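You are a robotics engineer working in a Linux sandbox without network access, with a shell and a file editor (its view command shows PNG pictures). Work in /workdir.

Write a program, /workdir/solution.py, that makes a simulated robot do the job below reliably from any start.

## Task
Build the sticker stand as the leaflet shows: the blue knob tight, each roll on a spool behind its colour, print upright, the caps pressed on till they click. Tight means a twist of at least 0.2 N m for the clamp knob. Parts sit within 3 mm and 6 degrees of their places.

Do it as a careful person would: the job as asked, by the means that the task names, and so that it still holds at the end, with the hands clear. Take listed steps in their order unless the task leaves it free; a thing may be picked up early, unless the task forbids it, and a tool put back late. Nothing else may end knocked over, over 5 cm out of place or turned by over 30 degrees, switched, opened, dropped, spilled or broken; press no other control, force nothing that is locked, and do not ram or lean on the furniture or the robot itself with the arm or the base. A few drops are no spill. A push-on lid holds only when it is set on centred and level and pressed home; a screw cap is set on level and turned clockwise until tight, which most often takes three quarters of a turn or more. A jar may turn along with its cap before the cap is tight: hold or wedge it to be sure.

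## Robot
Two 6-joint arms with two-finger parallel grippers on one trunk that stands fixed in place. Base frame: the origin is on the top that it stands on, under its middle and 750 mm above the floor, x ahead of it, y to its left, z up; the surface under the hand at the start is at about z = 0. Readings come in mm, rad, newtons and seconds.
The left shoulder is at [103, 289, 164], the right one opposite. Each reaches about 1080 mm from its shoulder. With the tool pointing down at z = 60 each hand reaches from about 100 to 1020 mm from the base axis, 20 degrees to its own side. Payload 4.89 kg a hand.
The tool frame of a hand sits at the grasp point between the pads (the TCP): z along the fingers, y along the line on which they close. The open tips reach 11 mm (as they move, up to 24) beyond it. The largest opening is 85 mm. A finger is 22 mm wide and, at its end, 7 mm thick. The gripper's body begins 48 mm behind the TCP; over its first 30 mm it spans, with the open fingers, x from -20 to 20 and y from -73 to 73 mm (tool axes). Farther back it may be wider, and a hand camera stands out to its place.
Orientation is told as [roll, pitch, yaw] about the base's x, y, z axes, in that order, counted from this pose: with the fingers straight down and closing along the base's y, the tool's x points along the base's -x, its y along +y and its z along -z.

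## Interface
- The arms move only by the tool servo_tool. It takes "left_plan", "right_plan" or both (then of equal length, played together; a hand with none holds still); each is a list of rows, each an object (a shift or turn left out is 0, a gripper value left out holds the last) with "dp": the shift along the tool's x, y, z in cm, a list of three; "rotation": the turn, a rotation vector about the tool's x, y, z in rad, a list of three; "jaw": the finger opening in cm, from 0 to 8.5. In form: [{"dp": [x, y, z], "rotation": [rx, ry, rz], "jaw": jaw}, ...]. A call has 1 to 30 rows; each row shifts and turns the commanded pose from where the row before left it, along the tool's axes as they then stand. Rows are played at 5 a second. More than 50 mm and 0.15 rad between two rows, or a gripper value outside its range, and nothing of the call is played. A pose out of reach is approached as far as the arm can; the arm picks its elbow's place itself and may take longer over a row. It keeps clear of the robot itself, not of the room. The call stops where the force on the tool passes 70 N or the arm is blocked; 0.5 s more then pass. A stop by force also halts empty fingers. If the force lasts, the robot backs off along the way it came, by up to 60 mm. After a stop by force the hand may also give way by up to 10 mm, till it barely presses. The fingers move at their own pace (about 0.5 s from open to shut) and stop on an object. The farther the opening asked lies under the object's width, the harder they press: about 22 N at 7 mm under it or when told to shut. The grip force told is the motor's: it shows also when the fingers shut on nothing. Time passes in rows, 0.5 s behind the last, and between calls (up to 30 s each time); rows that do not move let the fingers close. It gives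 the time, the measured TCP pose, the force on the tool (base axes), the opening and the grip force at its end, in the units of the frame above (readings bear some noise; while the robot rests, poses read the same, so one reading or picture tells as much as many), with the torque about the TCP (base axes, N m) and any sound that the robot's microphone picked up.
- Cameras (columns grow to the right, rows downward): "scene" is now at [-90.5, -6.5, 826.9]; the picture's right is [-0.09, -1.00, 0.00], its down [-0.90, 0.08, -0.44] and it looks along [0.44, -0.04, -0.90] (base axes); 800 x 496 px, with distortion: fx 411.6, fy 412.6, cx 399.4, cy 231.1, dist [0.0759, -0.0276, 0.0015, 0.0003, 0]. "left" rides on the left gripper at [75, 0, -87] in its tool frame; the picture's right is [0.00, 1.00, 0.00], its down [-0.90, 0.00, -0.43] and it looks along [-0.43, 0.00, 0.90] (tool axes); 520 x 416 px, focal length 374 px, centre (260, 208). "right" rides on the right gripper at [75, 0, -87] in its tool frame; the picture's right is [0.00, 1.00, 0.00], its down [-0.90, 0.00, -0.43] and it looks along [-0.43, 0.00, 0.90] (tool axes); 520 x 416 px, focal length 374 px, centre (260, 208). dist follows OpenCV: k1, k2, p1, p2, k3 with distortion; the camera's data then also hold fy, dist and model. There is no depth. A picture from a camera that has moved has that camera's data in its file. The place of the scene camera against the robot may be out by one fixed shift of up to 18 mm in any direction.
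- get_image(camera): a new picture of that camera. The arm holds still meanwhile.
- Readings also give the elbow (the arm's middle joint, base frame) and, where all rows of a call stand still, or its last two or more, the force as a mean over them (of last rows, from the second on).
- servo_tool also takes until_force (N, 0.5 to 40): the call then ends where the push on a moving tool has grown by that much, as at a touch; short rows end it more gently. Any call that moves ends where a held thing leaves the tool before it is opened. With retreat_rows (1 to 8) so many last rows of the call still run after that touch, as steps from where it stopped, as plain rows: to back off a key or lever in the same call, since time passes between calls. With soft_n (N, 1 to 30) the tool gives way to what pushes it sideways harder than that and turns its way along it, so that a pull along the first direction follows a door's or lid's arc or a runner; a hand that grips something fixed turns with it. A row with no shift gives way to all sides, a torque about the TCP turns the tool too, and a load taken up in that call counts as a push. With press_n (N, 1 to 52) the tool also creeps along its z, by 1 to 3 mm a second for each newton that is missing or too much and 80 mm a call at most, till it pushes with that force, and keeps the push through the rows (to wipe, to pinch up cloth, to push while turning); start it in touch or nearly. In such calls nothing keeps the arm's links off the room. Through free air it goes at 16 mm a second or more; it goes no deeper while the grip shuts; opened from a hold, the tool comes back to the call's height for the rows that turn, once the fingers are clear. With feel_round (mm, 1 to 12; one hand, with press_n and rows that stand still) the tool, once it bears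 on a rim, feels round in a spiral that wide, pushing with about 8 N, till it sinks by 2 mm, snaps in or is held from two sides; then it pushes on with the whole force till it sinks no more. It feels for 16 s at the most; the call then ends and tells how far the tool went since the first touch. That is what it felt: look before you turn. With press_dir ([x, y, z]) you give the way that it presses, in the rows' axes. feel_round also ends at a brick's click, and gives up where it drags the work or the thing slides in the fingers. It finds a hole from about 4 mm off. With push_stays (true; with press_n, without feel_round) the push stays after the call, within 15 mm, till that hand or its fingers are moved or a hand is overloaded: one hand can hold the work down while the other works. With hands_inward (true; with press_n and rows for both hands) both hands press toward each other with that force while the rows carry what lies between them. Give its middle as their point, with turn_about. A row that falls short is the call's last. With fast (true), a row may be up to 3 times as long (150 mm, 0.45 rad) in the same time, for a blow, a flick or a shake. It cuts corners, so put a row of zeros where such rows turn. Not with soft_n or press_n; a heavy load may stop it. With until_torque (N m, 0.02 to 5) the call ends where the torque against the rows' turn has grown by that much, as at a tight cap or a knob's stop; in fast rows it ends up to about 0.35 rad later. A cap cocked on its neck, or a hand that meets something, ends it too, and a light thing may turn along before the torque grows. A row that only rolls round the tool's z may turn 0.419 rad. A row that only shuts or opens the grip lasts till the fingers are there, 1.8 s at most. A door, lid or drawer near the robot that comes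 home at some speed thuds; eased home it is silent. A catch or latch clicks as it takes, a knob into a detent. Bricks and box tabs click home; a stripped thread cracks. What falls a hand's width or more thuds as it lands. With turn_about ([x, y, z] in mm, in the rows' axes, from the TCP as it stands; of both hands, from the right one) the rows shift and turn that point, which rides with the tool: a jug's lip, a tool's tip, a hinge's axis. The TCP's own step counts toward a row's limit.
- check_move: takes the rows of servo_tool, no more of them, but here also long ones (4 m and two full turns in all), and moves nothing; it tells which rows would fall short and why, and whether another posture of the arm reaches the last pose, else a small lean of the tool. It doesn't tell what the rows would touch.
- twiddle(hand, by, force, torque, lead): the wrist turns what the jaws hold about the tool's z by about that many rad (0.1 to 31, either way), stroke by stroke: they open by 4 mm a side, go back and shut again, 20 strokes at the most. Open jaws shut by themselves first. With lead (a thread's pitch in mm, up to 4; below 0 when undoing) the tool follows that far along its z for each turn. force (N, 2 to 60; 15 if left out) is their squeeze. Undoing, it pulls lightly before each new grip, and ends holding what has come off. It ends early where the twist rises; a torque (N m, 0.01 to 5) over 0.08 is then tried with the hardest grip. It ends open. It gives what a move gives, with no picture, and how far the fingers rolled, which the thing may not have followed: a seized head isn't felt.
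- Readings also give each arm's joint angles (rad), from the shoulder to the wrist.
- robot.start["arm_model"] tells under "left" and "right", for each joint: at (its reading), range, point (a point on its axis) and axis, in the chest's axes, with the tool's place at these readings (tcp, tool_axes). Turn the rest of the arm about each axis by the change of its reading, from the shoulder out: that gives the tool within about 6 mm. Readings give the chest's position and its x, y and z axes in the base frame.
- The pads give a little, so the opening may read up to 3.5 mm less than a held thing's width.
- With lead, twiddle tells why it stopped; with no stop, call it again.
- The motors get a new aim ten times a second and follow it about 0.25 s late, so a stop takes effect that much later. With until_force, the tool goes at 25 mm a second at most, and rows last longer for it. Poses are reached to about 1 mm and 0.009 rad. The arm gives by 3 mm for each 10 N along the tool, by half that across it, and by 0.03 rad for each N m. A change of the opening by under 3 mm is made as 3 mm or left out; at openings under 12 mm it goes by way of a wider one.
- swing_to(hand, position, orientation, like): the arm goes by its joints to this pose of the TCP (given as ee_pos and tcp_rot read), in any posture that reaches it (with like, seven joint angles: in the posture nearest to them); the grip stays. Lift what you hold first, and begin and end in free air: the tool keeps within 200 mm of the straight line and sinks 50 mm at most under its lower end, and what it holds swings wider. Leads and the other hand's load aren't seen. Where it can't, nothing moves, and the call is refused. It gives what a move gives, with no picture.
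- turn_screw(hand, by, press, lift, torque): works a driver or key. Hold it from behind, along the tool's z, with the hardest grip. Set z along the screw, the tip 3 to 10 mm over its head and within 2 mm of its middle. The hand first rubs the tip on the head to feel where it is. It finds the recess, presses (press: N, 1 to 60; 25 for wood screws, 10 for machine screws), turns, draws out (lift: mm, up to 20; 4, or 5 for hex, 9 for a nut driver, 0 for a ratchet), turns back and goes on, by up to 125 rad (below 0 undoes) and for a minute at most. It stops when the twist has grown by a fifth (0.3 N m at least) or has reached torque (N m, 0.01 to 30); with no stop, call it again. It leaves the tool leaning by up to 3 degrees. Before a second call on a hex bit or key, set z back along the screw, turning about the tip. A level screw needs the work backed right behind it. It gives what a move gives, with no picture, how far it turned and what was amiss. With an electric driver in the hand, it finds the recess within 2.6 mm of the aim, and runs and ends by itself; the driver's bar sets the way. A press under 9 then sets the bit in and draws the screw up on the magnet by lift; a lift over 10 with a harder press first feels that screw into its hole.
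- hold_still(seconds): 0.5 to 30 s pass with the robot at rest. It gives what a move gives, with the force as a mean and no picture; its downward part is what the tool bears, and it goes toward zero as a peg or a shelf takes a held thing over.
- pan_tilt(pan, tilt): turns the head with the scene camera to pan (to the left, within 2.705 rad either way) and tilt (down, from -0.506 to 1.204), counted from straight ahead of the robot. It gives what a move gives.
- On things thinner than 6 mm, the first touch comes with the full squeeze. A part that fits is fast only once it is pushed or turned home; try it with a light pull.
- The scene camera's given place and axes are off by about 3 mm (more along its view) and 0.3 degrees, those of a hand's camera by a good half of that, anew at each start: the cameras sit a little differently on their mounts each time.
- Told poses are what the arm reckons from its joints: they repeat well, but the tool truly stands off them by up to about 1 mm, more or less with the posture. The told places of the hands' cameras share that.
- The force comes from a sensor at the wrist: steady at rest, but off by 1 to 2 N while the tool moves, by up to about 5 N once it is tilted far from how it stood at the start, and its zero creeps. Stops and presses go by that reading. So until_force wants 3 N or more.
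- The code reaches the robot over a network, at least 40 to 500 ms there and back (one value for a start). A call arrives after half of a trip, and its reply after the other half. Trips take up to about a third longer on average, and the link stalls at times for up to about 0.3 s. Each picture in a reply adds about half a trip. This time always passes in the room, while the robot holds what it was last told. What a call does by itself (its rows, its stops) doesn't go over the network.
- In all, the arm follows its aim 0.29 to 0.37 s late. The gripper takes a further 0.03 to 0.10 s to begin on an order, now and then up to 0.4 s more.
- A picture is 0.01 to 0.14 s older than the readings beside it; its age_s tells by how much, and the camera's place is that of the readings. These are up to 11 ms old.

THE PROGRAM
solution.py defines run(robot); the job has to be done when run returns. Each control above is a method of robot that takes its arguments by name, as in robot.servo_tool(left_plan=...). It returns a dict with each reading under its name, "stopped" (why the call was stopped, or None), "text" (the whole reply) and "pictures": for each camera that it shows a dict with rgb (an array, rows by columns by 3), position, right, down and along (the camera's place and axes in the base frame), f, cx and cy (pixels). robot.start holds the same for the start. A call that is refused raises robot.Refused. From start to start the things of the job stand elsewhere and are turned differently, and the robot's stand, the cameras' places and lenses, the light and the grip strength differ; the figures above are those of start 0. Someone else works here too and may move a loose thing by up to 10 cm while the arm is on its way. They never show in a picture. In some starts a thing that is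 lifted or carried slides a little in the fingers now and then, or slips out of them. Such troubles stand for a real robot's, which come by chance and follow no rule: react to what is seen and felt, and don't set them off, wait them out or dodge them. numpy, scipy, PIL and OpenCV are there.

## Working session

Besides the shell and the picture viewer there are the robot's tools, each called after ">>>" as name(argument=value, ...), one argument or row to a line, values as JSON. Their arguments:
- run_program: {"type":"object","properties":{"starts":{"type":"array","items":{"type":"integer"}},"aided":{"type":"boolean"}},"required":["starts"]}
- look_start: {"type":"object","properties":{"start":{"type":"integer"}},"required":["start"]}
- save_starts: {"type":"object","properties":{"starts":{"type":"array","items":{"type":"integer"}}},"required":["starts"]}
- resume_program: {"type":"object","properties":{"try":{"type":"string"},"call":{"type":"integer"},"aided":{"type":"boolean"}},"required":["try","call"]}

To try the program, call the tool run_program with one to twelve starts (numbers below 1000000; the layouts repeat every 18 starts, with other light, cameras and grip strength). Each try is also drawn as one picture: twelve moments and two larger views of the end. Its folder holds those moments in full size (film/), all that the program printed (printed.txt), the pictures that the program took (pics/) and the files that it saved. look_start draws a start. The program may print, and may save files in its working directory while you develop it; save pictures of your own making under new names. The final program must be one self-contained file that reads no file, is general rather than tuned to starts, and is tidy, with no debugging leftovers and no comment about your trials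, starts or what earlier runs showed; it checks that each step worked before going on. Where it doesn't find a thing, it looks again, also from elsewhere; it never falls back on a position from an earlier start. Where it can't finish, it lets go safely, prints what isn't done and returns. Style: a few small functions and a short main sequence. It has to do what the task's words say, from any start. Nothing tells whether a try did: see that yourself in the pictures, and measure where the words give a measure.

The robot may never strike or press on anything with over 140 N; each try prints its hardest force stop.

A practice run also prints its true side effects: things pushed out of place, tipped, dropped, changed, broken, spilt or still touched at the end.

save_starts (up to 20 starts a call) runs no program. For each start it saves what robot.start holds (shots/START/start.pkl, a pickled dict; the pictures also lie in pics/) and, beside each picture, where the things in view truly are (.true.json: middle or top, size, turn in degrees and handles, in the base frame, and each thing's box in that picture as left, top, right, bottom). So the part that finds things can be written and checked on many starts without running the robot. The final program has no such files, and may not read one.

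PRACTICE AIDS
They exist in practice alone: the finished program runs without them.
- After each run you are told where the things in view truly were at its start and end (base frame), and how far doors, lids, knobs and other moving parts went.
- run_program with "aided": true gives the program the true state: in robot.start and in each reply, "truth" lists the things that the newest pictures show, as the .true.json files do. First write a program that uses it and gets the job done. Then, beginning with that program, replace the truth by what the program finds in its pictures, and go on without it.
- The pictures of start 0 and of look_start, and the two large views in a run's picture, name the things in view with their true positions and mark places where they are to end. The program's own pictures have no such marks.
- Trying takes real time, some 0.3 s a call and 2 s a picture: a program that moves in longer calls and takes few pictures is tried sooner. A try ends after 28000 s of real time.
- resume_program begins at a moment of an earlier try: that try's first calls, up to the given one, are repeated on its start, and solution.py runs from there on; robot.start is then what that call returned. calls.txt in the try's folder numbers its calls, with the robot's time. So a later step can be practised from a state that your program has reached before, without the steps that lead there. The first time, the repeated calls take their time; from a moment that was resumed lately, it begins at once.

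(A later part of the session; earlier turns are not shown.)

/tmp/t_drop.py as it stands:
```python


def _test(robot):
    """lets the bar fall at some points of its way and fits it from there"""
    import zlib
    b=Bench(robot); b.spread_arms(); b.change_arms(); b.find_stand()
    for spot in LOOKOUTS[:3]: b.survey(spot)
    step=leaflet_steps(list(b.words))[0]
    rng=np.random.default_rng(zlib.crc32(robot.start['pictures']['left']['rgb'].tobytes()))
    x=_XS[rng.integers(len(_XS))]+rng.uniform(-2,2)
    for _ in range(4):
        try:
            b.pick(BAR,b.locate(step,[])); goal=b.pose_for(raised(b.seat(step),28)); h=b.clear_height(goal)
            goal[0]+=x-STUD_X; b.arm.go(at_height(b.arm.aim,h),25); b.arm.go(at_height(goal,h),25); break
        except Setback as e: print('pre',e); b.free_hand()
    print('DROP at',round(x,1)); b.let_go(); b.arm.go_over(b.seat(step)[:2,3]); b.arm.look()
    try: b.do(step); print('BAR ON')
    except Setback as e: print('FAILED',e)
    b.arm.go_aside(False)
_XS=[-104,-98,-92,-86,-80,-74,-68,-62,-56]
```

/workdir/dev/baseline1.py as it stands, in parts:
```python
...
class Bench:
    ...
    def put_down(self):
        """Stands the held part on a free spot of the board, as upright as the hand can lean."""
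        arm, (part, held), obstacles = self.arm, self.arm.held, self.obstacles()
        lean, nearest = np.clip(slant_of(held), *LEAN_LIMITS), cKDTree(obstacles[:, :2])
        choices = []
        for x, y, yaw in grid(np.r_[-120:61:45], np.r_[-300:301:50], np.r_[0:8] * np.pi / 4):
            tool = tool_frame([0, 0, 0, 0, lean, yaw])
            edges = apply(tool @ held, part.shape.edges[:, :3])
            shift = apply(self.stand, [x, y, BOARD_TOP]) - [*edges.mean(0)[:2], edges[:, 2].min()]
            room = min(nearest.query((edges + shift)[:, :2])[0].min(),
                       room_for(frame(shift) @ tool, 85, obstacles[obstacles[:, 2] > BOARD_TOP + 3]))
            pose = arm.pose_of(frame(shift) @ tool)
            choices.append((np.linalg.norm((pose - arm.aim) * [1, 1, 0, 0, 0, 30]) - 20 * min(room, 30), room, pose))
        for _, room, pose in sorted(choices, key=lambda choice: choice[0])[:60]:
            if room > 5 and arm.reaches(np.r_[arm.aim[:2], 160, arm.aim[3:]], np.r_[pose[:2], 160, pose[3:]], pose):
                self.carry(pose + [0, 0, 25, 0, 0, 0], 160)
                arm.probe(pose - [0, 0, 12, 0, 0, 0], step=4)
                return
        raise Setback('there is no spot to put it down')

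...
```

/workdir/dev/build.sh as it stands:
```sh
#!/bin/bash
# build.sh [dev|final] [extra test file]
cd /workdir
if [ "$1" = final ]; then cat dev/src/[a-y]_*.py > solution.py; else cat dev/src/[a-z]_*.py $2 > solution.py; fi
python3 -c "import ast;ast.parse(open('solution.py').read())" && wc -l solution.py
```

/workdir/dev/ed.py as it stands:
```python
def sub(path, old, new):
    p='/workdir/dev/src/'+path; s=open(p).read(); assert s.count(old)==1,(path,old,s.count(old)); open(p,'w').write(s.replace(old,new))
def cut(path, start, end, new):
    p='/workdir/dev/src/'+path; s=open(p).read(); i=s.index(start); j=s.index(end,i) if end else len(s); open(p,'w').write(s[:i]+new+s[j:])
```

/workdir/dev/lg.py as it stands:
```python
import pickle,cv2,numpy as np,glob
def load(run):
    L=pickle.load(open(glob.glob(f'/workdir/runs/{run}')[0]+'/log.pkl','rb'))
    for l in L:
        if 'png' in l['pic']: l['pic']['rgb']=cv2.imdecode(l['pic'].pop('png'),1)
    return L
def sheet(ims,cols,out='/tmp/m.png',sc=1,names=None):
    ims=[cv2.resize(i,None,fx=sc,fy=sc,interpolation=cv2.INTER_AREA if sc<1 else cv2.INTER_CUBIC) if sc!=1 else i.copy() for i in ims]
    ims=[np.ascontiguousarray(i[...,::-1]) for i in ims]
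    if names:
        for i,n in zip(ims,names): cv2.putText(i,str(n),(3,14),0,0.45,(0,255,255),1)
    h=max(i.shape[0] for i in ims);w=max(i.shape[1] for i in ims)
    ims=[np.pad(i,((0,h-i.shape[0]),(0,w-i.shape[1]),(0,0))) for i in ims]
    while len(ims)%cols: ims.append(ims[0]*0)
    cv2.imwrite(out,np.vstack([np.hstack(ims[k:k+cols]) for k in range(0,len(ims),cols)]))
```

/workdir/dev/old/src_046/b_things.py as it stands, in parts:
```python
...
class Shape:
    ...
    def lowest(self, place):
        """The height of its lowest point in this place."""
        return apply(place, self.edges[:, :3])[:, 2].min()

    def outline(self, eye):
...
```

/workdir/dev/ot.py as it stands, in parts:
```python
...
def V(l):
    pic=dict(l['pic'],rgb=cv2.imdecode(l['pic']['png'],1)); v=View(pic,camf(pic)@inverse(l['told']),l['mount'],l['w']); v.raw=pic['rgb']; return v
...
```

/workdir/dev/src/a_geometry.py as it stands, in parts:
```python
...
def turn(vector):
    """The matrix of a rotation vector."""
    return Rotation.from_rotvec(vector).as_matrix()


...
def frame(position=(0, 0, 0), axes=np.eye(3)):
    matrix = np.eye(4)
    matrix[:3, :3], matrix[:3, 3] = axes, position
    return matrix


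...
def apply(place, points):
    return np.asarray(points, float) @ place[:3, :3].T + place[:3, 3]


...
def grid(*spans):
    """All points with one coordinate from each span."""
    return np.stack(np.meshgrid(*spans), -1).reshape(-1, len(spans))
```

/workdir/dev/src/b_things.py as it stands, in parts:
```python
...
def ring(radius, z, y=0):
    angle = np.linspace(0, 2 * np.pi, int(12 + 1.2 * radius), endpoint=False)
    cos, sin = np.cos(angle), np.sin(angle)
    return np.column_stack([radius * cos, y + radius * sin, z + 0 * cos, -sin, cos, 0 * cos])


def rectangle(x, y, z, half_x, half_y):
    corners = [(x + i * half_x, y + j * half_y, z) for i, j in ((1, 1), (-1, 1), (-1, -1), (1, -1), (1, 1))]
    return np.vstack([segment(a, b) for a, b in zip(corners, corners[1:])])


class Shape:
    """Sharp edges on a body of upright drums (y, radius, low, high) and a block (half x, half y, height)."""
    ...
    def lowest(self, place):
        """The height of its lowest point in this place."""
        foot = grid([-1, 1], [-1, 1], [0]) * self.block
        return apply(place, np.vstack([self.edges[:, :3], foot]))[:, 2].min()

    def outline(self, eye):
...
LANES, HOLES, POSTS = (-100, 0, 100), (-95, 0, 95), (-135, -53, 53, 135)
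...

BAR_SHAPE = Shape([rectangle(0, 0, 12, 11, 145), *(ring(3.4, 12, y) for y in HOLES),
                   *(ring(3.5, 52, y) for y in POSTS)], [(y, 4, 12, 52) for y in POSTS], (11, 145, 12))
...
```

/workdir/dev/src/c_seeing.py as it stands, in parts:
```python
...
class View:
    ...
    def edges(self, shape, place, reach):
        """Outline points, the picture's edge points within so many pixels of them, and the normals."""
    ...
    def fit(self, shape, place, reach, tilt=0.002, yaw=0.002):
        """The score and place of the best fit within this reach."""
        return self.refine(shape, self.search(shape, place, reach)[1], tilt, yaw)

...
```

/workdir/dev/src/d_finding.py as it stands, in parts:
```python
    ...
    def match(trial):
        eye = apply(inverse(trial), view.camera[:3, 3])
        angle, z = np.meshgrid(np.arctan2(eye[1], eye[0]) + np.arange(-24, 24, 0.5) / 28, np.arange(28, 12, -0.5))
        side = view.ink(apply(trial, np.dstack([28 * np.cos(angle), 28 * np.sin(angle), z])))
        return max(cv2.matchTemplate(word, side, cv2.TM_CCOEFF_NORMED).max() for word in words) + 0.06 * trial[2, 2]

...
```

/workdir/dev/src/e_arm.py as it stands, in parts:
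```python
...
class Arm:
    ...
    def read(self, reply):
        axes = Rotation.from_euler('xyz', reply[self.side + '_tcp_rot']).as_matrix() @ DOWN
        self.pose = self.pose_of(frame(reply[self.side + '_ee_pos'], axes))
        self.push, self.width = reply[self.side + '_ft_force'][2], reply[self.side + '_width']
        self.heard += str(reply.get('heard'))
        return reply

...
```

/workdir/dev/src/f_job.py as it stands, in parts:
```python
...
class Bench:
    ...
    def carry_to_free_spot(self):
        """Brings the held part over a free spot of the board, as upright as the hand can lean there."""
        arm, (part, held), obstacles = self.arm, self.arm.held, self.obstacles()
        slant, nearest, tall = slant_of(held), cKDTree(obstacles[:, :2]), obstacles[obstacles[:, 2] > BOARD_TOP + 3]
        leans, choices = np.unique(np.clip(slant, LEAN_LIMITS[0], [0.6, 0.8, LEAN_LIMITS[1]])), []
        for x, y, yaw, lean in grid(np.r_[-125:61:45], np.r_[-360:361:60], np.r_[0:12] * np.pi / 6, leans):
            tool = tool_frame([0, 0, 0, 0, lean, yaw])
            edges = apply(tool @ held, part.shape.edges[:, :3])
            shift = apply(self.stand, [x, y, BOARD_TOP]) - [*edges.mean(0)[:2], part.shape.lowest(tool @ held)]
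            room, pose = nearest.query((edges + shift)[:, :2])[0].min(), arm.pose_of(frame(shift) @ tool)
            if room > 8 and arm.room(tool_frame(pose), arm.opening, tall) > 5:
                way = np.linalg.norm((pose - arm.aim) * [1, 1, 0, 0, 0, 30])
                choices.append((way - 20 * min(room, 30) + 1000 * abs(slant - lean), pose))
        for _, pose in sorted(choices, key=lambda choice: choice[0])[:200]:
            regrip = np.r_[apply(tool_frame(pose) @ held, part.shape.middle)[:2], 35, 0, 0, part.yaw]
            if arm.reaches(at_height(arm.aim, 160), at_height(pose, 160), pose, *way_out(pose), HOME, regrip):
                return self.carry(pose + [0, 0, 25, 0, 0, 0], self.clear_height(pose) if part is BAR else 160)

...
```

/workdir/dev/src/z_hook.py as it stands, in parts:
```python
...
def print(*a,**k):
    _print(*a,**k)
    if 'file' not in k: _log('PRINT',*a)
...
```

View /tmp/m.png

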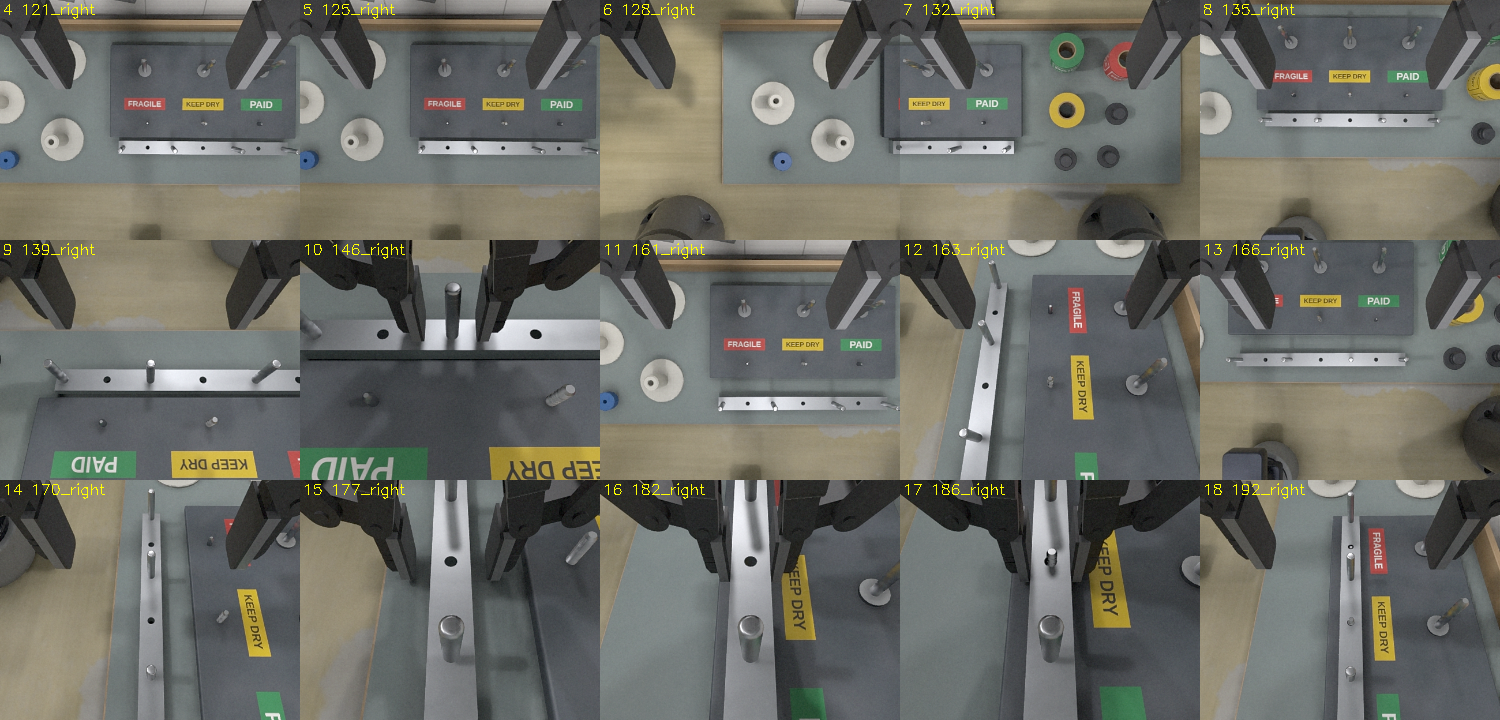

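```bash
cd /workdir/dev; ./build.sh dev /tmp/t_drop.py
```

```text
1117 solution.py
```

>>> run_program(
  starts=[2001,2002,2003,2004,2005,2006,2007,2008],
)

```text
start 2001: the program ran to its end; ended at 96 s after 70 calls; force stops 0; side effects: none; picture: runs/050_start2001/film.png
truly, at the start (base frame, mm): roll spool middle [360.0, 200.0, 32.0], turned -90.0 degrees; red sticker roll middle [365.0, -370.0, 28.0], turned -90.0 degrees; roll spool middle [235.0, 205.0, 32.0], turned -90.0 degrees; yellow sticker roll middle [298.0, -270.0, 28.0], turned 154.0 degrees; roll spool middle [300.0, 310.0, 32.0], turned -90.0 degrees; green sticker roll middle [394.0, -277.0, 28.0], turned 110.0 degrees; guide bar middle [188.0, -40.0, 34.0], turned -90.0 degrees; spindle cap middle [200.0, -275.0, 19.0], turned -90.0 degrees; spindle cap middle [205.0, -350.0, 19.0], turned -90.0 degrees; spindle cap middle [295.0, -347.0, 19.0], turned -107.0 degrees; clamp knob middle [200.0, 295.0, 17.0], turned -90.0 degrees; leaflet middle [545.0, -40.0, 133.0], turned -90.0 degrees; sticker stand base middle [320.0, -40.0, 45.0], turned -90.0 degrees; sticker kit board middle [295.0, -40.0, 19.0], turned -90.0 degrees
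truly, at the end (base frame, mm): roll spool middle [360.0, 200.0, 32.0], turned -90.0 degrees; red sticker roll middle [365.0, -370.0, 28.0], turned -90.0 degrees; roll spool middle [235.0, 205.0, 32.0], turned -90.0 degrees; yellow sticker roll middle [298.0, -270.0, 28.0], turned 154.0 degrees; roll spool middle [300.0, 310.0, 32.0], turned -90.0 degrees; green sticker roll middle [394.0, -277.0, 28.0], turned 110.0 degrees; guide bar middle [264.0, -41.0, 46.0], turned -90.0 degrees; spindle cap middle [200.0, -275.0, 19.0], turned -90.0 degrees; spindle cap middle [205.0, -350.0, 19.0], turned -90.0 degrees; spindle cap middle [295.0, -347.0, 19.0], turned -108.0 degrees; clamp knob middle [200.0, 295.0, 17.0], turned -90.0 degrees; leaflet middle [545.0, -40.0, 133.0], turned -90.0 degrees; sticker stand base middle [320.0, -40.0, 45.0], turned -90.0 degrees; sticker kit board middle [295.0, -40.0, 19.0], turned -90.0 degrees
DROP at -80.1
BAR ON

start 2002: the program ran to its end; ended at 852 s after 453 calls; force stops 0; side effects: none; picture: runs/050_start2002/film.png
truly, at the start (base frame, mm): roll spool middle [360.0, 150.0, 32.0], turned -90.0 degrees; red sticker roll middle [351.0, -408.0, 28.0], turned 2.0 degrees; roll spool middle [235.0, 155.0, 32.0], turned -90.0 degrees; yellow sticker roll middle [285.0, -325.0, 28.0], turned -90.0 degrees; roll spool middle [300.0, 260.0, 32.0], turned -90.0 degrees; green sticker roll middle [380.0, -325.0, 28.0], turned -90.0 degrees; guide bar middle [110.0, -62.0, 26.0], turned -92.0 degrees; spindle cap middle [200.0, -325.0, 19.0], turned -90.0 degrees; clamp knob middle [200.0, 245.0, 17.0], turned -90.0 degrees; leaflet middle [545.0, -90.0, 133.0], turned -90.0 degrees
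truly, at the end (base frame, mm): roll spool middle [360.0, 150.0, 32.0], turned -90.0 degrees; red sticker roll middle [351.0, -408.0, 28.0], turned 2.0 degrees; roll spool middle [235.0, 155.0, 32.0], turned -90.0 degrees; yellow sticker roll middle [285.0, -325.0, 28.0], turned -90.0 degrees; roll spool middle [300.0, 260.0, 32.0], turned -90.0 degrees; green sticker roll middle [380.0, -325.0, 28.0], turned -90.0 degrees; guide bar middle [226.0, -90.0, 23.0], turned -92.0 degrees; spindle cap middle [200.0, -325.0, 19.0], turned -90.0 degrees; spindle cap middle [205.0, -400.0, 19.0], turned -90.0 degrees; spindle cap middle [280.0, -415.0, 19.0], turned -90.0 degrees; clamp knob middle [200.0, 245.0, 17.0], turned -90.0 degrees; leaflet middle [545.0, -90.0, 133.0], turned -90.0 degrees; sticker stand base middle [320.0, -90.0, 45.0], turned -90.0 degrees; sticker kit board middle [295.0, -90.0, 19.0], turned -90.0 degrees
DROP at -66.3
guide bar: it is not to be seen
guide bar: it is not to be seen
guide bar: it is not to be seen
guide bar: it is not to be seen
guide bar: it is not to be seen
guide bar: it is not to be seen
guide bar: it is not to be seen
guide bar: it is not to be seen
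guide bar: it is not to be seen
guide bar: it is not to be seen
FAILED the guide bar could not be fitted

start 2003: the program ran to its end; ended at 791 s after 449 calls; force stops 0; side effects: none; picture: runs/050_start2003/film.png
truly, at the start (base frame, mm): roll spool middle [360.0, 200.0, 32.0], turned -90.0 degrees; red sticker roll middle [365.0, -370.0, 28.0], turned -90.0 degrees; roll spool middle [235.0, 205.0, 32.0], turned -90.0 degrees; yellow sticker roll middle [285.0, -275.0, 28.0], turned -90.0 degrees; roll spool middle [300.0, 310.0, 32.0], turned -90.0 degrees; green sticker roll middle [380.0, -275.0, 28.0], turned -90.0 degrees; guide bar middle [133.0, 26.0, 32.0], turned 105.0 degrees; spindle cap middle [200.0, -275.0, 19.0], turned -90.0 degrees; spindle cap middle [205.0, -350.0, 19.0], turned -90.0 degrees; spindle cap middle [280.0, -365.0, 19.0], turned -90.0 degrees; clamp knob middle [215.0, 304.0, 17.0], turned -96.0 degrees; leaflet middle [549.0, -21.0, 133.0], turned -91.0 degrees; sticker stand base middle [320.0, -40.0, 45.0], turned -90.0 degrees; sticker kit board middle [295.0, -40.0, 19.0], turned -90.0 degrees
truly, at the end (base frame, mm): roll spool middle [360.0, 200.0, 32.0], turned -90.0 degrees; red sticker roll middle [365.0, -370.0, 28.0], turned -90.0 degrees; roll spool middle [235.0, 205.0, 32.0], turned -90.0 degrees; yellow sticker roll middle [285.0, -275.0, 28.0], turned -90.0 degrees; roll spool middle [300.0, 310.0, 32.0], turned -90.0 degrees; green sticker roll middle [380.0, -275.0, 28.0], turned -90.0 degrees; guide bar middle [197.0, -40.0, 19.0], turned 90.0 degrees; spindle cap middle [200.0, -275.0, 19.0], turned -90.0 degrees; spindle cap middle [205.0, -350.0, 19.0], turned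 -90.0 degrees; spindle cap middle [280.0, -365.0, 19.0], turned -90.0 degrees; clamp knob middle [215.0, 304.0, 17.0], turned -96.0 degrees; leaflet middle [549.0, -21.0, 133.0], turned -91.0 degrees; sticker stand base middle [320.0, -40.0, 45.0], turned -90.0 degrees; sticker kit board middle [295.0, -40.0, 19.0], turned -90.0 degrees
DROP at -86.7
guide bar: it is not to be seen
guide bar: it is not to be seen
guide bar: it is not to be seen
guide bar: it is not to be seen
guide bar: it is not to be seen
guide bar: it is not to be seen
guide bar: it is not to be seen
guide bar: it is not to be seen
guide bar: it is not to be seen
guide bar: it is not to be seen
FAILED the guide bar could not be fitted

start 2004: the program ran to its end; ended at 931 s after 451 calls; force stops 0; side effects: none; picture: runs/050_start2004/film.png
truly, at the start (base frame, mm): roll spool middle [360.0, 200.0, 32.0], turned -90.0 degrees; red sticker roll middle [365.0, -370.0, 28.0], turned -90.0 degrees; roll spool middle [235.0, 205.0, 32.0], turned -90.0 degrees; yellow sticker roll middle [285.0, -275.0, 28.0], turned -90.0 degrees; roll spool middle [300.0, 310.0, 32.0], turned -90.0 degrees; green sticker roll middle [398.0, -264.0, 28.0], turned 21.0 degrees; guide bar middle [188.0, -40.0, 34.0], turned -90.0 degrees; spindle cap middle [200.0, -275.0, 19.0], turned -90.0 degrees; spindle cap middle [205.0, -350.0, 19.0], turned -90.0 degrees; spindle cap middle [280.0, -365.0, 19.0], turned -90.0 degrees; clamp knob middle [209.0, 285.0, 17.0], turned -56.0 degrees; leaflet middle [545.0, -40.0, 133.0], turned -90.0 degrees; sticker stand base middle [320.0, -40.0, 45.0], turned -90.0 degrees; sticker kit board middle [295.0, -40.0, 19.0], turned -90.0 degrees
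truly, at the end (base frame, mm): roll spool middle [360.0, 200.0, 32.0], turned -90.0 degrees; red sticker roll middle [365.0, -370.0, 28.0], turned -90.0 degrees; roll spool middle [235.0, 205.0, 32.0], turned -90.0 degrees; yellow sticker roll middle [285.0, -275.0, 28.0], turned -90.0 degrees; roll spool middle [300.0, 310.0, 32.0], turned -90.0 degrees; green sticker roll middle [398.0, -264.0, 28.0], turned 21.0 degrees; guide bar middle [204.0, -41.0, 19.0], turned -90.0 degrees; spindle cap middle [200.0, -275.0, 19.0], turned -90.0 degrees; spindle cap middle [205.0, -350.0, 19.0], turned -90.0 degrees; spindle cap middle [280.0, -365.0, 19.0], turned -90.0 degrees; clamp knob middle [209.0, 285.0, 17.0], turned -56.0 degrees; leaflet middle [545.0, -40.0, 133.0], turned -90.0 degrees; sticker stand base middle [320.0, -40.0, 45.0], turned -90.0 degrees; sticker kit board middle [295.0, -40.0, 19.0], turned -90.0 degrees
DROP at -79.1
guide bar: it is not to be seen
guide bar: it is not to be seen
guide bar: it is not to be seen
guide bar: it is not to be seen
guide bar: it is not to be seen
guide bar: it is not to be seen
guide bar: it is not to be seen
guide bar: it is not to be seen
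guide bar: it is not to be seen
guide bar: it is not to be seen
FAILED the guide bar could not be fitted

start 2005: the program ran to its end; ended at 885 s after 448 calls; force stops 0; side effects: none; picture: runs/050_start2005/film.png
truly, at the start (base frame, mm): roll spool middle [360.0, 200.0, 32.0], turned -90.0 degrees; red sticker roll middle [380.0, -380.0, 28.0], turned -31.0 degrees; roll spool middle [235.0, 205.0, 32.0], turned -90.0 degrees; yellow sticker roll middle [285.0, -275.0, 28.0], turned -90.0 degrees; roll spool middle [300.0, 310.0, 32.0], turned -90.0 degrees; green sticker roll middle [380.0, -275.0, 28.0], turned -90.0 degrees; guide bar middle [188.0, -40.0, 34.0], turned -90.0 degrees; spindle cap middle [200.0, -275.0, 19.0], turned -90.0 degrees; spindle cap middle [205.0, -350.0, 19.0], turned -90.0 degrees; spindle cap middle [276.0, -384.0, 19.0], turned 8.0 degrees; clamp knob middle [200.0, 295.0, 17.0], turned -90.0 degrees; leaflet middle [545.0, -40.0, 133.0], turned -90.0 degrees; sticker stand base middle [320.0, -40.0, 45.0], turned -90.0 degrees; sticker kit board middle [295.0, -40.0, 19.0], turned -90.0 degrees
truly, at the end (base frame, mm): roll spool middle [360.0, 200.0, 32.0], turned -90.0 degrees; red sticker roll middle [380.0, -380.0, 28.0], turned -31.0 degrees; roll spool middle [235.0, 205.0, 32.0], turned -90.0 degrees; yellow sticker roll middle [285.0, -275.0, 28.0], turned -90.0 degrees; roll spool middle [300.0, 310.0, 32.0], turned -90.0 degrees; green sticker roll middle [380.0, -275.0, 28.0], turned -90.0 degrees; guide bar middle [208.0, -40.0, 19.0], turned -89.0 degrees; spindle cap middle [200.0, -275.0, 19.0], turned -90.0 degrees; spindle cap middle [205.0, -350.0, 19.0], turned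 -90.0 degrees; spindle cap middle [276.0, -384.0, 19.0], turned 8.0 degrees; clamp knob middle [200.0, 295.0, 17.0], turned -90.0 degrees; leaflet middle [545.0, -40.0, 133.0], turned -90.0 degrees; sticker stand base middle [320.0, -40.0, 45.0], turned -90.0 degrees; sticker kit board middle [295.0, -40.0, 19.0], turned -90.0 degrees
DROP at -62.5
guide bar: it is not to be seen
guide bar: it is not to be seen
guide bar: it is not to be seen
guide bar: it is not to be seen
guide bar: it is not to be seen
guide bar: it is not to be seen
guide bar: it is not to be seen
guide bar: it is not to be seen
guide bar: it is not to be seen
guide bar: it is not to be seen
FAILED the guide bar could not be fitted

start 2006: the program ran to its end; ended at 98 s after 70 calls; force stops 0; side effects: none; picture: runs/050_start2006/film.png
truly, at the start (base frame, mm): roll spool middle [360.0, 200.0, 32.0], turned -90.0 degrees; red sticker roll middle [365.0, -370.0, 28.0], turned -90.0 degrees; roll spool middle [235.0, 205.0, 32.0], turned -90.0 degrees; yellow sticker roll middle [285.0, -275.0, 28.0], turned -90.0 degrees; roll spool middle [300.0, 310.0, 32.0], turned -90.0 degrees; green sticker roll middle [380.0, -275.0, 28.0], turned -90.0 degrees; guide bar middle [188.0, -40.0, 34.0], turned -90.0 degrees; spindle cap middle [200.0, -275.0, 19.0], turned -90.0 degrees; spindle cap middle [205.0, -350.0, 19.0], turned -90.0 degrees; spindle cap middle [280.0, -365.0, 19.0], turned -90.0 degrees; clamp knob middle [200.0, 295.0, 17.0], turned -90.0 degrees; leaflet middle [545.0, -40.0, 133.0], turned -90.0 degrees; sticker stand base middle [320.0, -40.0, 45.0], turned -90.0 degrees; sticker kit board middle [295.0, -40.0, 19.0], turned -90.0 degrees
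truly, at the end (base frame, mm): roll spool middle [360.0, 200.0, 32.0], turned -90.0 degrees; red sticker roll middle [365.0, -370.0, 28.0], turned -90.0 degrees; roll spool middle [235.0, 205.0, 32.0], turned -90.0 degrees; yellow sticker roll middle [285.0, -275.0, 28.0], turned -90.0 degrees; roll spool middle [300.0, 310.0, 32.0], turned -90.0 degrees; green sticker roll middle [380.0, -275.0, 28.0], turned -90.0 degrees; guide bar middle [264.0, -39.0, 46.0], turned -90.0 degrees; spindle cap middle [200.0, -275.0, 19.0], turned -90.0 degrees; spindle cap middle [205.0, -350.0, 19.0], turned -90.0 degrees; spindle cap middle [280.0, -365.0, 19.0], turned -90.0 degrees; clamp knob middle [200.0, 295.0, 17.0], turned -90.0 degrees; leaflet middle [545.0, -40.0, 133.0], turned -90.0 degrees; sticker stand base middle [320.0, -40.0, 45.0], turned -90.0 degrees; sticker kit board middle [295.0, -40.0, 19.0], turned -90.0 degrees
DROP at -75.3
BAR ON

start 2007: the program ran to its end; ended at 913 s after 450 calls; force stops 0; side effects: none; picture: runs/050_start2007/film.png
truly, at the start (base frame, mm): roll spool middle [360.0, 200.0, 32.0], turned -90.0 degrees; red sticker roll middle [365.0, -370.0, 28.0], turned -90.0 degrees; roll spool middle [235.0, 205.0, 32.0], turned -90.0 degrees; yellow sticker roll middle [285.0, -275.0, 28.0], turned -90.0 degrees; roll spool middle [300.0, 310.0, 32.0], turned -90.0 degrees; green sticker roll middle [380.0, -275.0, 28.0], turned -90.0 degrees; guide bar middle [188.0, -40.0, 34.0], turned -90.0 degrees; spindle cap middle [200.0, -275.0, 19.0], turned -90.0 degrees; spindle cap middle [280.0, -365.0, 19.0], turned -90.0 degrees; clamp knob middle [200.0, 295.0, 17.0], turned -90.0 degrees
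truly, at the end (base frame, mm): roll spool middle [360.0, 200.0, 32.0], turned -90.0 degrees; red sticker roll middle [365.0, -370.0, 28.0], turned -90.0 degrees; roll spool middle [235.0, 205.0, 32.0], turned -90.0 degrees; yellow sticker roll middle [285.0, -275.0, 28.0], turned -90.0 degrees; roll spool middle [300.0, 310.0, 32.0], turned -90.0 degrees; green sticker roll middle [380.0, -275.0, 28.0], turned -90.0 degrees; guide bar middle [203.0, -40.0, 19.0], turned -90.0 degrees; spindle cap middle [200.0, -275.0, 19.0], turned -90.0 degrees; spindle cap middle [205.0, -350.0, 19.0], turned -90.0 degrees; spindle cap middle [280.0, -365.0, 19.0], turned -90.0 degrees; clamp knob middle [200.0, 295.0, 17.0], turned -90.0 degrees; leaflet middle [545.0, -40.0, 133.0], turned -90.0 degrees; sticker stand base middle [320.0, -40.0, 45.0], turned -90.0 degrees; sticker kit board middle [295.0, -40.0, 19.0], turned -90.0 degrees
DROP at -80.6
guide bar: it is not to be seen
guide bar: it is not to be seen
guide bar: it is not to be seen
guide bar: it is not to be seen
guide bar: it is not to be seen
guide bar: it is not to be seen
guide bar: it is not to be seen
guide bar: it is not to be seen
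guide bar: it is not to be seen
guide bar: it is not to be seen
FAILED the guide bar could not be fitted

start 2008: the program ran to its end; ended at 100 s after 70 calls; force stops 0; side effects: none; picture: runs/050_start2008/film.png
truly, at the start (base frame, mm): roll spool middle [360.0, 200.0, 32.0], turned -90.0 degrees; red sticker roll middle [365.0, -370.0, 28.0], turned -90.0 degrees; roll spool middle [235.0, 205.0, 32.0], turned -90.0 degrees; yellow sticker roll middle [274.0, -276.0, 28.0], turned 73.0 degrees; roll spool middle [300.0, 310.0, 32.0], turned -90.0 degrees; green sticker roll middle [380.0, -275.0, 28.0], turned -90.0 degrees; guide bar middle [188.0, -40.0, 34.0], turned -90.0 degrees; spindle cap middle [200.0, -275.0, 19.0], turned -90.0 degrees; spindle cap middle [205.0, -350.0, 19.0], turned -90.0 degrees; spindle cap middle [280.0, -365.0, 19.0], turned -90.0 degrees; clamp knob middle [207.0, 275.0, 17.0], turned 17.0 degrees; leaflet middle [545.0, -40.0, 133.0], turned -90.0 degrees; sticker stand base middle [320.0, -40.0, 45.0], turned -90.0 degrees; sticker kit board middle [295.0, -40.0, 19.0], turned -90.0 degrees
truly, at the end (base frame, mm): roll spool middle [360.0, 200.0, 32.0], turned -90.0 degrees; red sticker roll middle [365.0, -370.0, 28.0], turned -90.0 degrees; roll spool middle [235.0, 205.0, 32.0], turned -90.0 degrees; yellow sticker roll middle [274.0, -276.0, 28.0], turned 73.0 degrees; roll spool middle [300.0, 310.0, 32.0], turned -90.0 degrees; green sticker roll middle [380.0, -275.0, 28.0], turned -90.0 degrees; guide bar middle [264.0, -39.0, 46.0], turned -90.0 degrees; spindle cap middle [200.0, -275.0, 19.0], turned -90.0 degrees; spindle cap middle [205.0, -350.0, 19.0], turned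 -90.0 degrees; spindle cap middle [280.0, -365.0, 19.0], turned -90.0 degrees; clamp knob middle [207.0, 275.0, 17.0], turned 17.0 degrees; leaflet middle [545.0, -40.0, 133.0], turned -90.0 degrees; sticker stand base middle [320.0, -40.0, 45.0], turned -90.0 degrees; sticker kit board middle [295.0, -40.0, 19.0], turned -90.0 degrees
DROP at -74.8
BAR ON
```

```bash
cd /workdir/dev; ./build.sh final; cat > t28.py <<'E'
from ot import *
ims=[];names=[]
for d in sorted(glob.glob('/workdir/runs/050_*')):
    L=pickle.load(open(d+'/log.pkl','rb')); l=[l for l in L if '_test' in l['tag']][0]
    v=V(l); ims.append(cv2.resize((255*(v.raw/255.)**.7).astype(np.uint8)[::-1,::-1][100:330,60:460],(520,300))); names.append(d[-4:]); print(d,l['i'],l['tag'],len(L))
sheet(ims,3,names=names)
E
python3 t28.py; grep -n "def sheet" -A8 lg.py; grep -h "probe\| go " ../runs/050_start2004/log.txt | sed -n 12,22p | cut -c1-170
```

```text
1016 solution.py
/workdir/runs/050_start2001 8 _lk _test 15
/workdir/runs/050_start2002 8 _lk _test 126
/workdir/runs/050_start2003 8 _lk _test 126
/workdir/runs/050_start2004 8 _lk _test 126
/workdir/runs/050_start2005 8 _lk _test 126
/workdir/runs/050_start2006 8 _lk _test 15
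/workdir/runs/050_start2007 8 _lk _test 126
/workdir/runs/050_start2008 8 _lk _test 15
7:def sheet(ims,cols,out='/tmp/m.png',sc=1,names=None):
8-    ims=[cv2.resize(i,None,fx=sc,fy=sc,interpolation=cv2.INTER_AREA if sc<1 else cv2.INTER_CUBIC) if sc!=1 else i.copy() for i in ims]
9-    ims=[np.ascontiguousarray(i[...,::-1]) for i in ims]
10-    if names:
11-        for i,n in zip(ims,names): cv2.putText(i,str(n),(3,14),0,0.45,(0,255,255),1)
12-    h=max(i.shape[0] for i in ims);w=max(i.shape[1] for i in ims)
13-    ims=[np.pad(i,((0,h-i.shape[0]),(0,w-i.shape[1]),(0,0))) for i in ims]
14-    while len(ims)%cols: ims.append(ims[0]*0)
15-    cv2.imwrite(out,np.vstack([np.hstack(ims[k:k+cols]) for k in range(0,len(ims),cols)]))
[46.2] r go [186.89 -40.31 135.     0.    -0.     1.57] = None -> [186.5  -40.3  134.9   -0.    -0.     1.57] f [0.6, 0.3, 0.0] w 85.2 
[49.7] r go [188.19 -40.25 135.     0.     0.     1.57] = None -> [188.3  -40.2  134.7   -0.    -0.     1.57] f [0.7, 0.5, -0.1] w 85.2 
[55.0] r probe [188.19 -40.25  79.41   0.     0.     1.57] ('step', 10) = False -> [188.1  -40.3   78.9   -0.    -0.     1.57] f [0.3, 0.6, -0.3] w 42.0 
[57.8] r probe [188.19 -40.25  34.41   0.     0.     1.57] ('step', 10) = False -> [187.6  -40.4   33.6   -0.    -0.     1.57] f [0.5, 0.1, -0.2] w 42.0 
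[61.8] r go [188.19 -40.25  94.94   0.     0.     1.57] 25 = None -> [188.3  -40.5   94.9    0.    -0.     1.57] f [0.3, 1.2, -3.2] w 22.1 
[63.4] r go [239.7  -41.24  94.94   0.    -0.     1.57] 25 = None -> [240.1  -41.7   94.4    0.    -0.     1.57] f [0.0, 0.9, -2.7] w 22.1 
[66.3] r go [239.88 -41.47 139.78   0.    -0.     1.57] = None -> [240.1  -41.5  139.3    0.01  -0.     1.57] f [-0.1, 0.6, -0.4] w 41.5 
[67.5] r go [239.88 -41.47 139.78   0.    -0.     1.57] = None -> [240.1  -41.6  139.2    0.    -0.     1.57] f [-0.2, 1.0, -0.5] w 41.5 
[73.3] r go [293.78 -40.41 280.     0.     0.45  -0.  ] = None -> [294.2  -39.9  279.2   -0.01   0.45  -0.01] f [0.1, 1.2, -0.7] w 85.2 
[76.0] r go [300.     0.   280.     0.     0.45  -0.  ] = None -> [300.3    0.8  279.6   -0.     0.45   0.  ] f [0.4, 1.0, -1.2] w 85.2 
[82.4] r go [300.   300.   280.     0.     0.45  -0.  ] = None -> [300.2  300.5  279.1   -0.     0.44   0.  ] f [-0.1, 1.0, -0.6] w 85.2 
```

View /tmp/m.png

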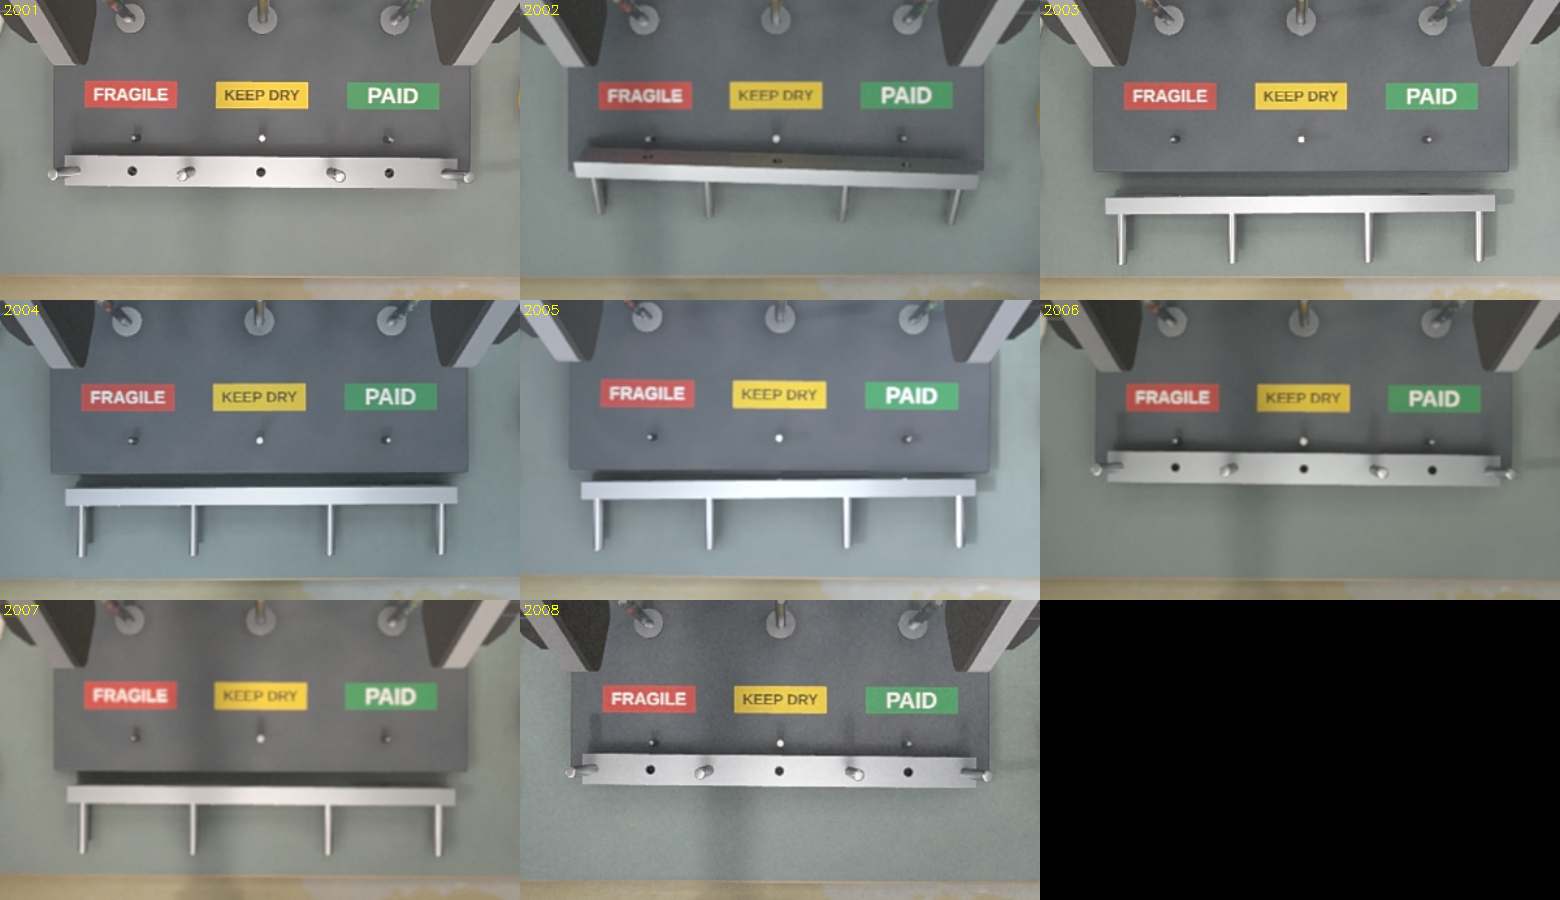

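```bash
cd /workdir/dev; cp -r src old/src_050; cat > /tmp/fix.py <<'E'
from ed import sub
import glob
def where(s): return [f.split('/')[-1] for f in glob.glob('/workdir/dev/src/[a-y]*.py') if s in open(f).read()][0]
def S(a,b): sub(where(a),a,b)
S('''        foot = grid([-1, 1], [-1, 1], [0]) * self.block
        return apply(place, np.vstack([self.edges[:, :3], foot]))[:, 2].min()
''','''        return apply(place, self.edges[:, :3])[:, 2].min()
''')
S('''Shape([rectangle(0, 0, 12, 11, 145), *(ring''','''Shape([rectangle(0, 0, 0, 11, 145), rectangle(0, 0, 12, 11, 145), *(ring''')
S('''part.shape.lowest(tool @ held)]''','''edges[:, 2].min()]''')
E
PYTHONPATH=. python3 /tmp/fix.py; cat > t29.py <<'E'
from ot import *
OLD=Shape([rectangle(0, 0, 12, 11, 145), *(ring(3.4, 12, y) for y in HOLES),*(ring(3.5, 52, y) for y in POSTS)], [(y, 4, 12, 52) for y in POSTS], (11, 145, 12))
import re
res=collections.defaultdict(list)
for d in sorted(glob.glob('/workdir/runs/04[0-4]_*/log.txt')+glob.glob('/workdir/runs/03[6-9]_*/log.txt'))[:45]:
    try: L=pickle.load(open(d.replace('.txt','.pkl'),'rb'))
    except Exception: continue
    i=None
    for line in open(d):
        if line.startswith('look'): i=int(line.split()[1])
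        m=re.match(r'  follow guide bar OK \[(.*?)\] tilt (\S+) yaw (\S+)',line)
        if m and float(m[2])<.1:
            p=frame(np.array(m[1].split(),float),turn([0,0,np.radians(float(m[3]))])); v=V(L[i])
            so,po=v.fit(OLD,p,(3,3,3),1e-6,.05); sn,pn=v.fit(BAR_SHAPE,p,(3,3,3),1e-6,.05)
            res[L[i]['tag']].append([so,sn,*(pn-po)[:3,3]])
for k,r in res.items():
    r=np.array(r); print(k,len(r),'old',r[:,0].min().round(2),r[:,0].mean().round(2),'new',r[:,1].min().round(2),r[:,1].mean().round(2),'shift max',abs(r[:,2:]).max(0),'mean',r[:,2:].mean(0))
E
python3 t29.py
```

```text
_lk pick 24 old 0.71 0.85 new 0.71 0.85 shift max [0.04 0.11 0.15] mean [ 0. -0.  0.]
_lk look_at_stand 22 old 0.74 0.84 new 0.74 0.84 shift max [0.03 0.29 0.29] mean [-0.   -0.03  0.03]
_lk lower 12 old 0.7 0.83 new 0.7 0.83 shift max [0. 0. 0.] mean [0. 0. 0.]
```

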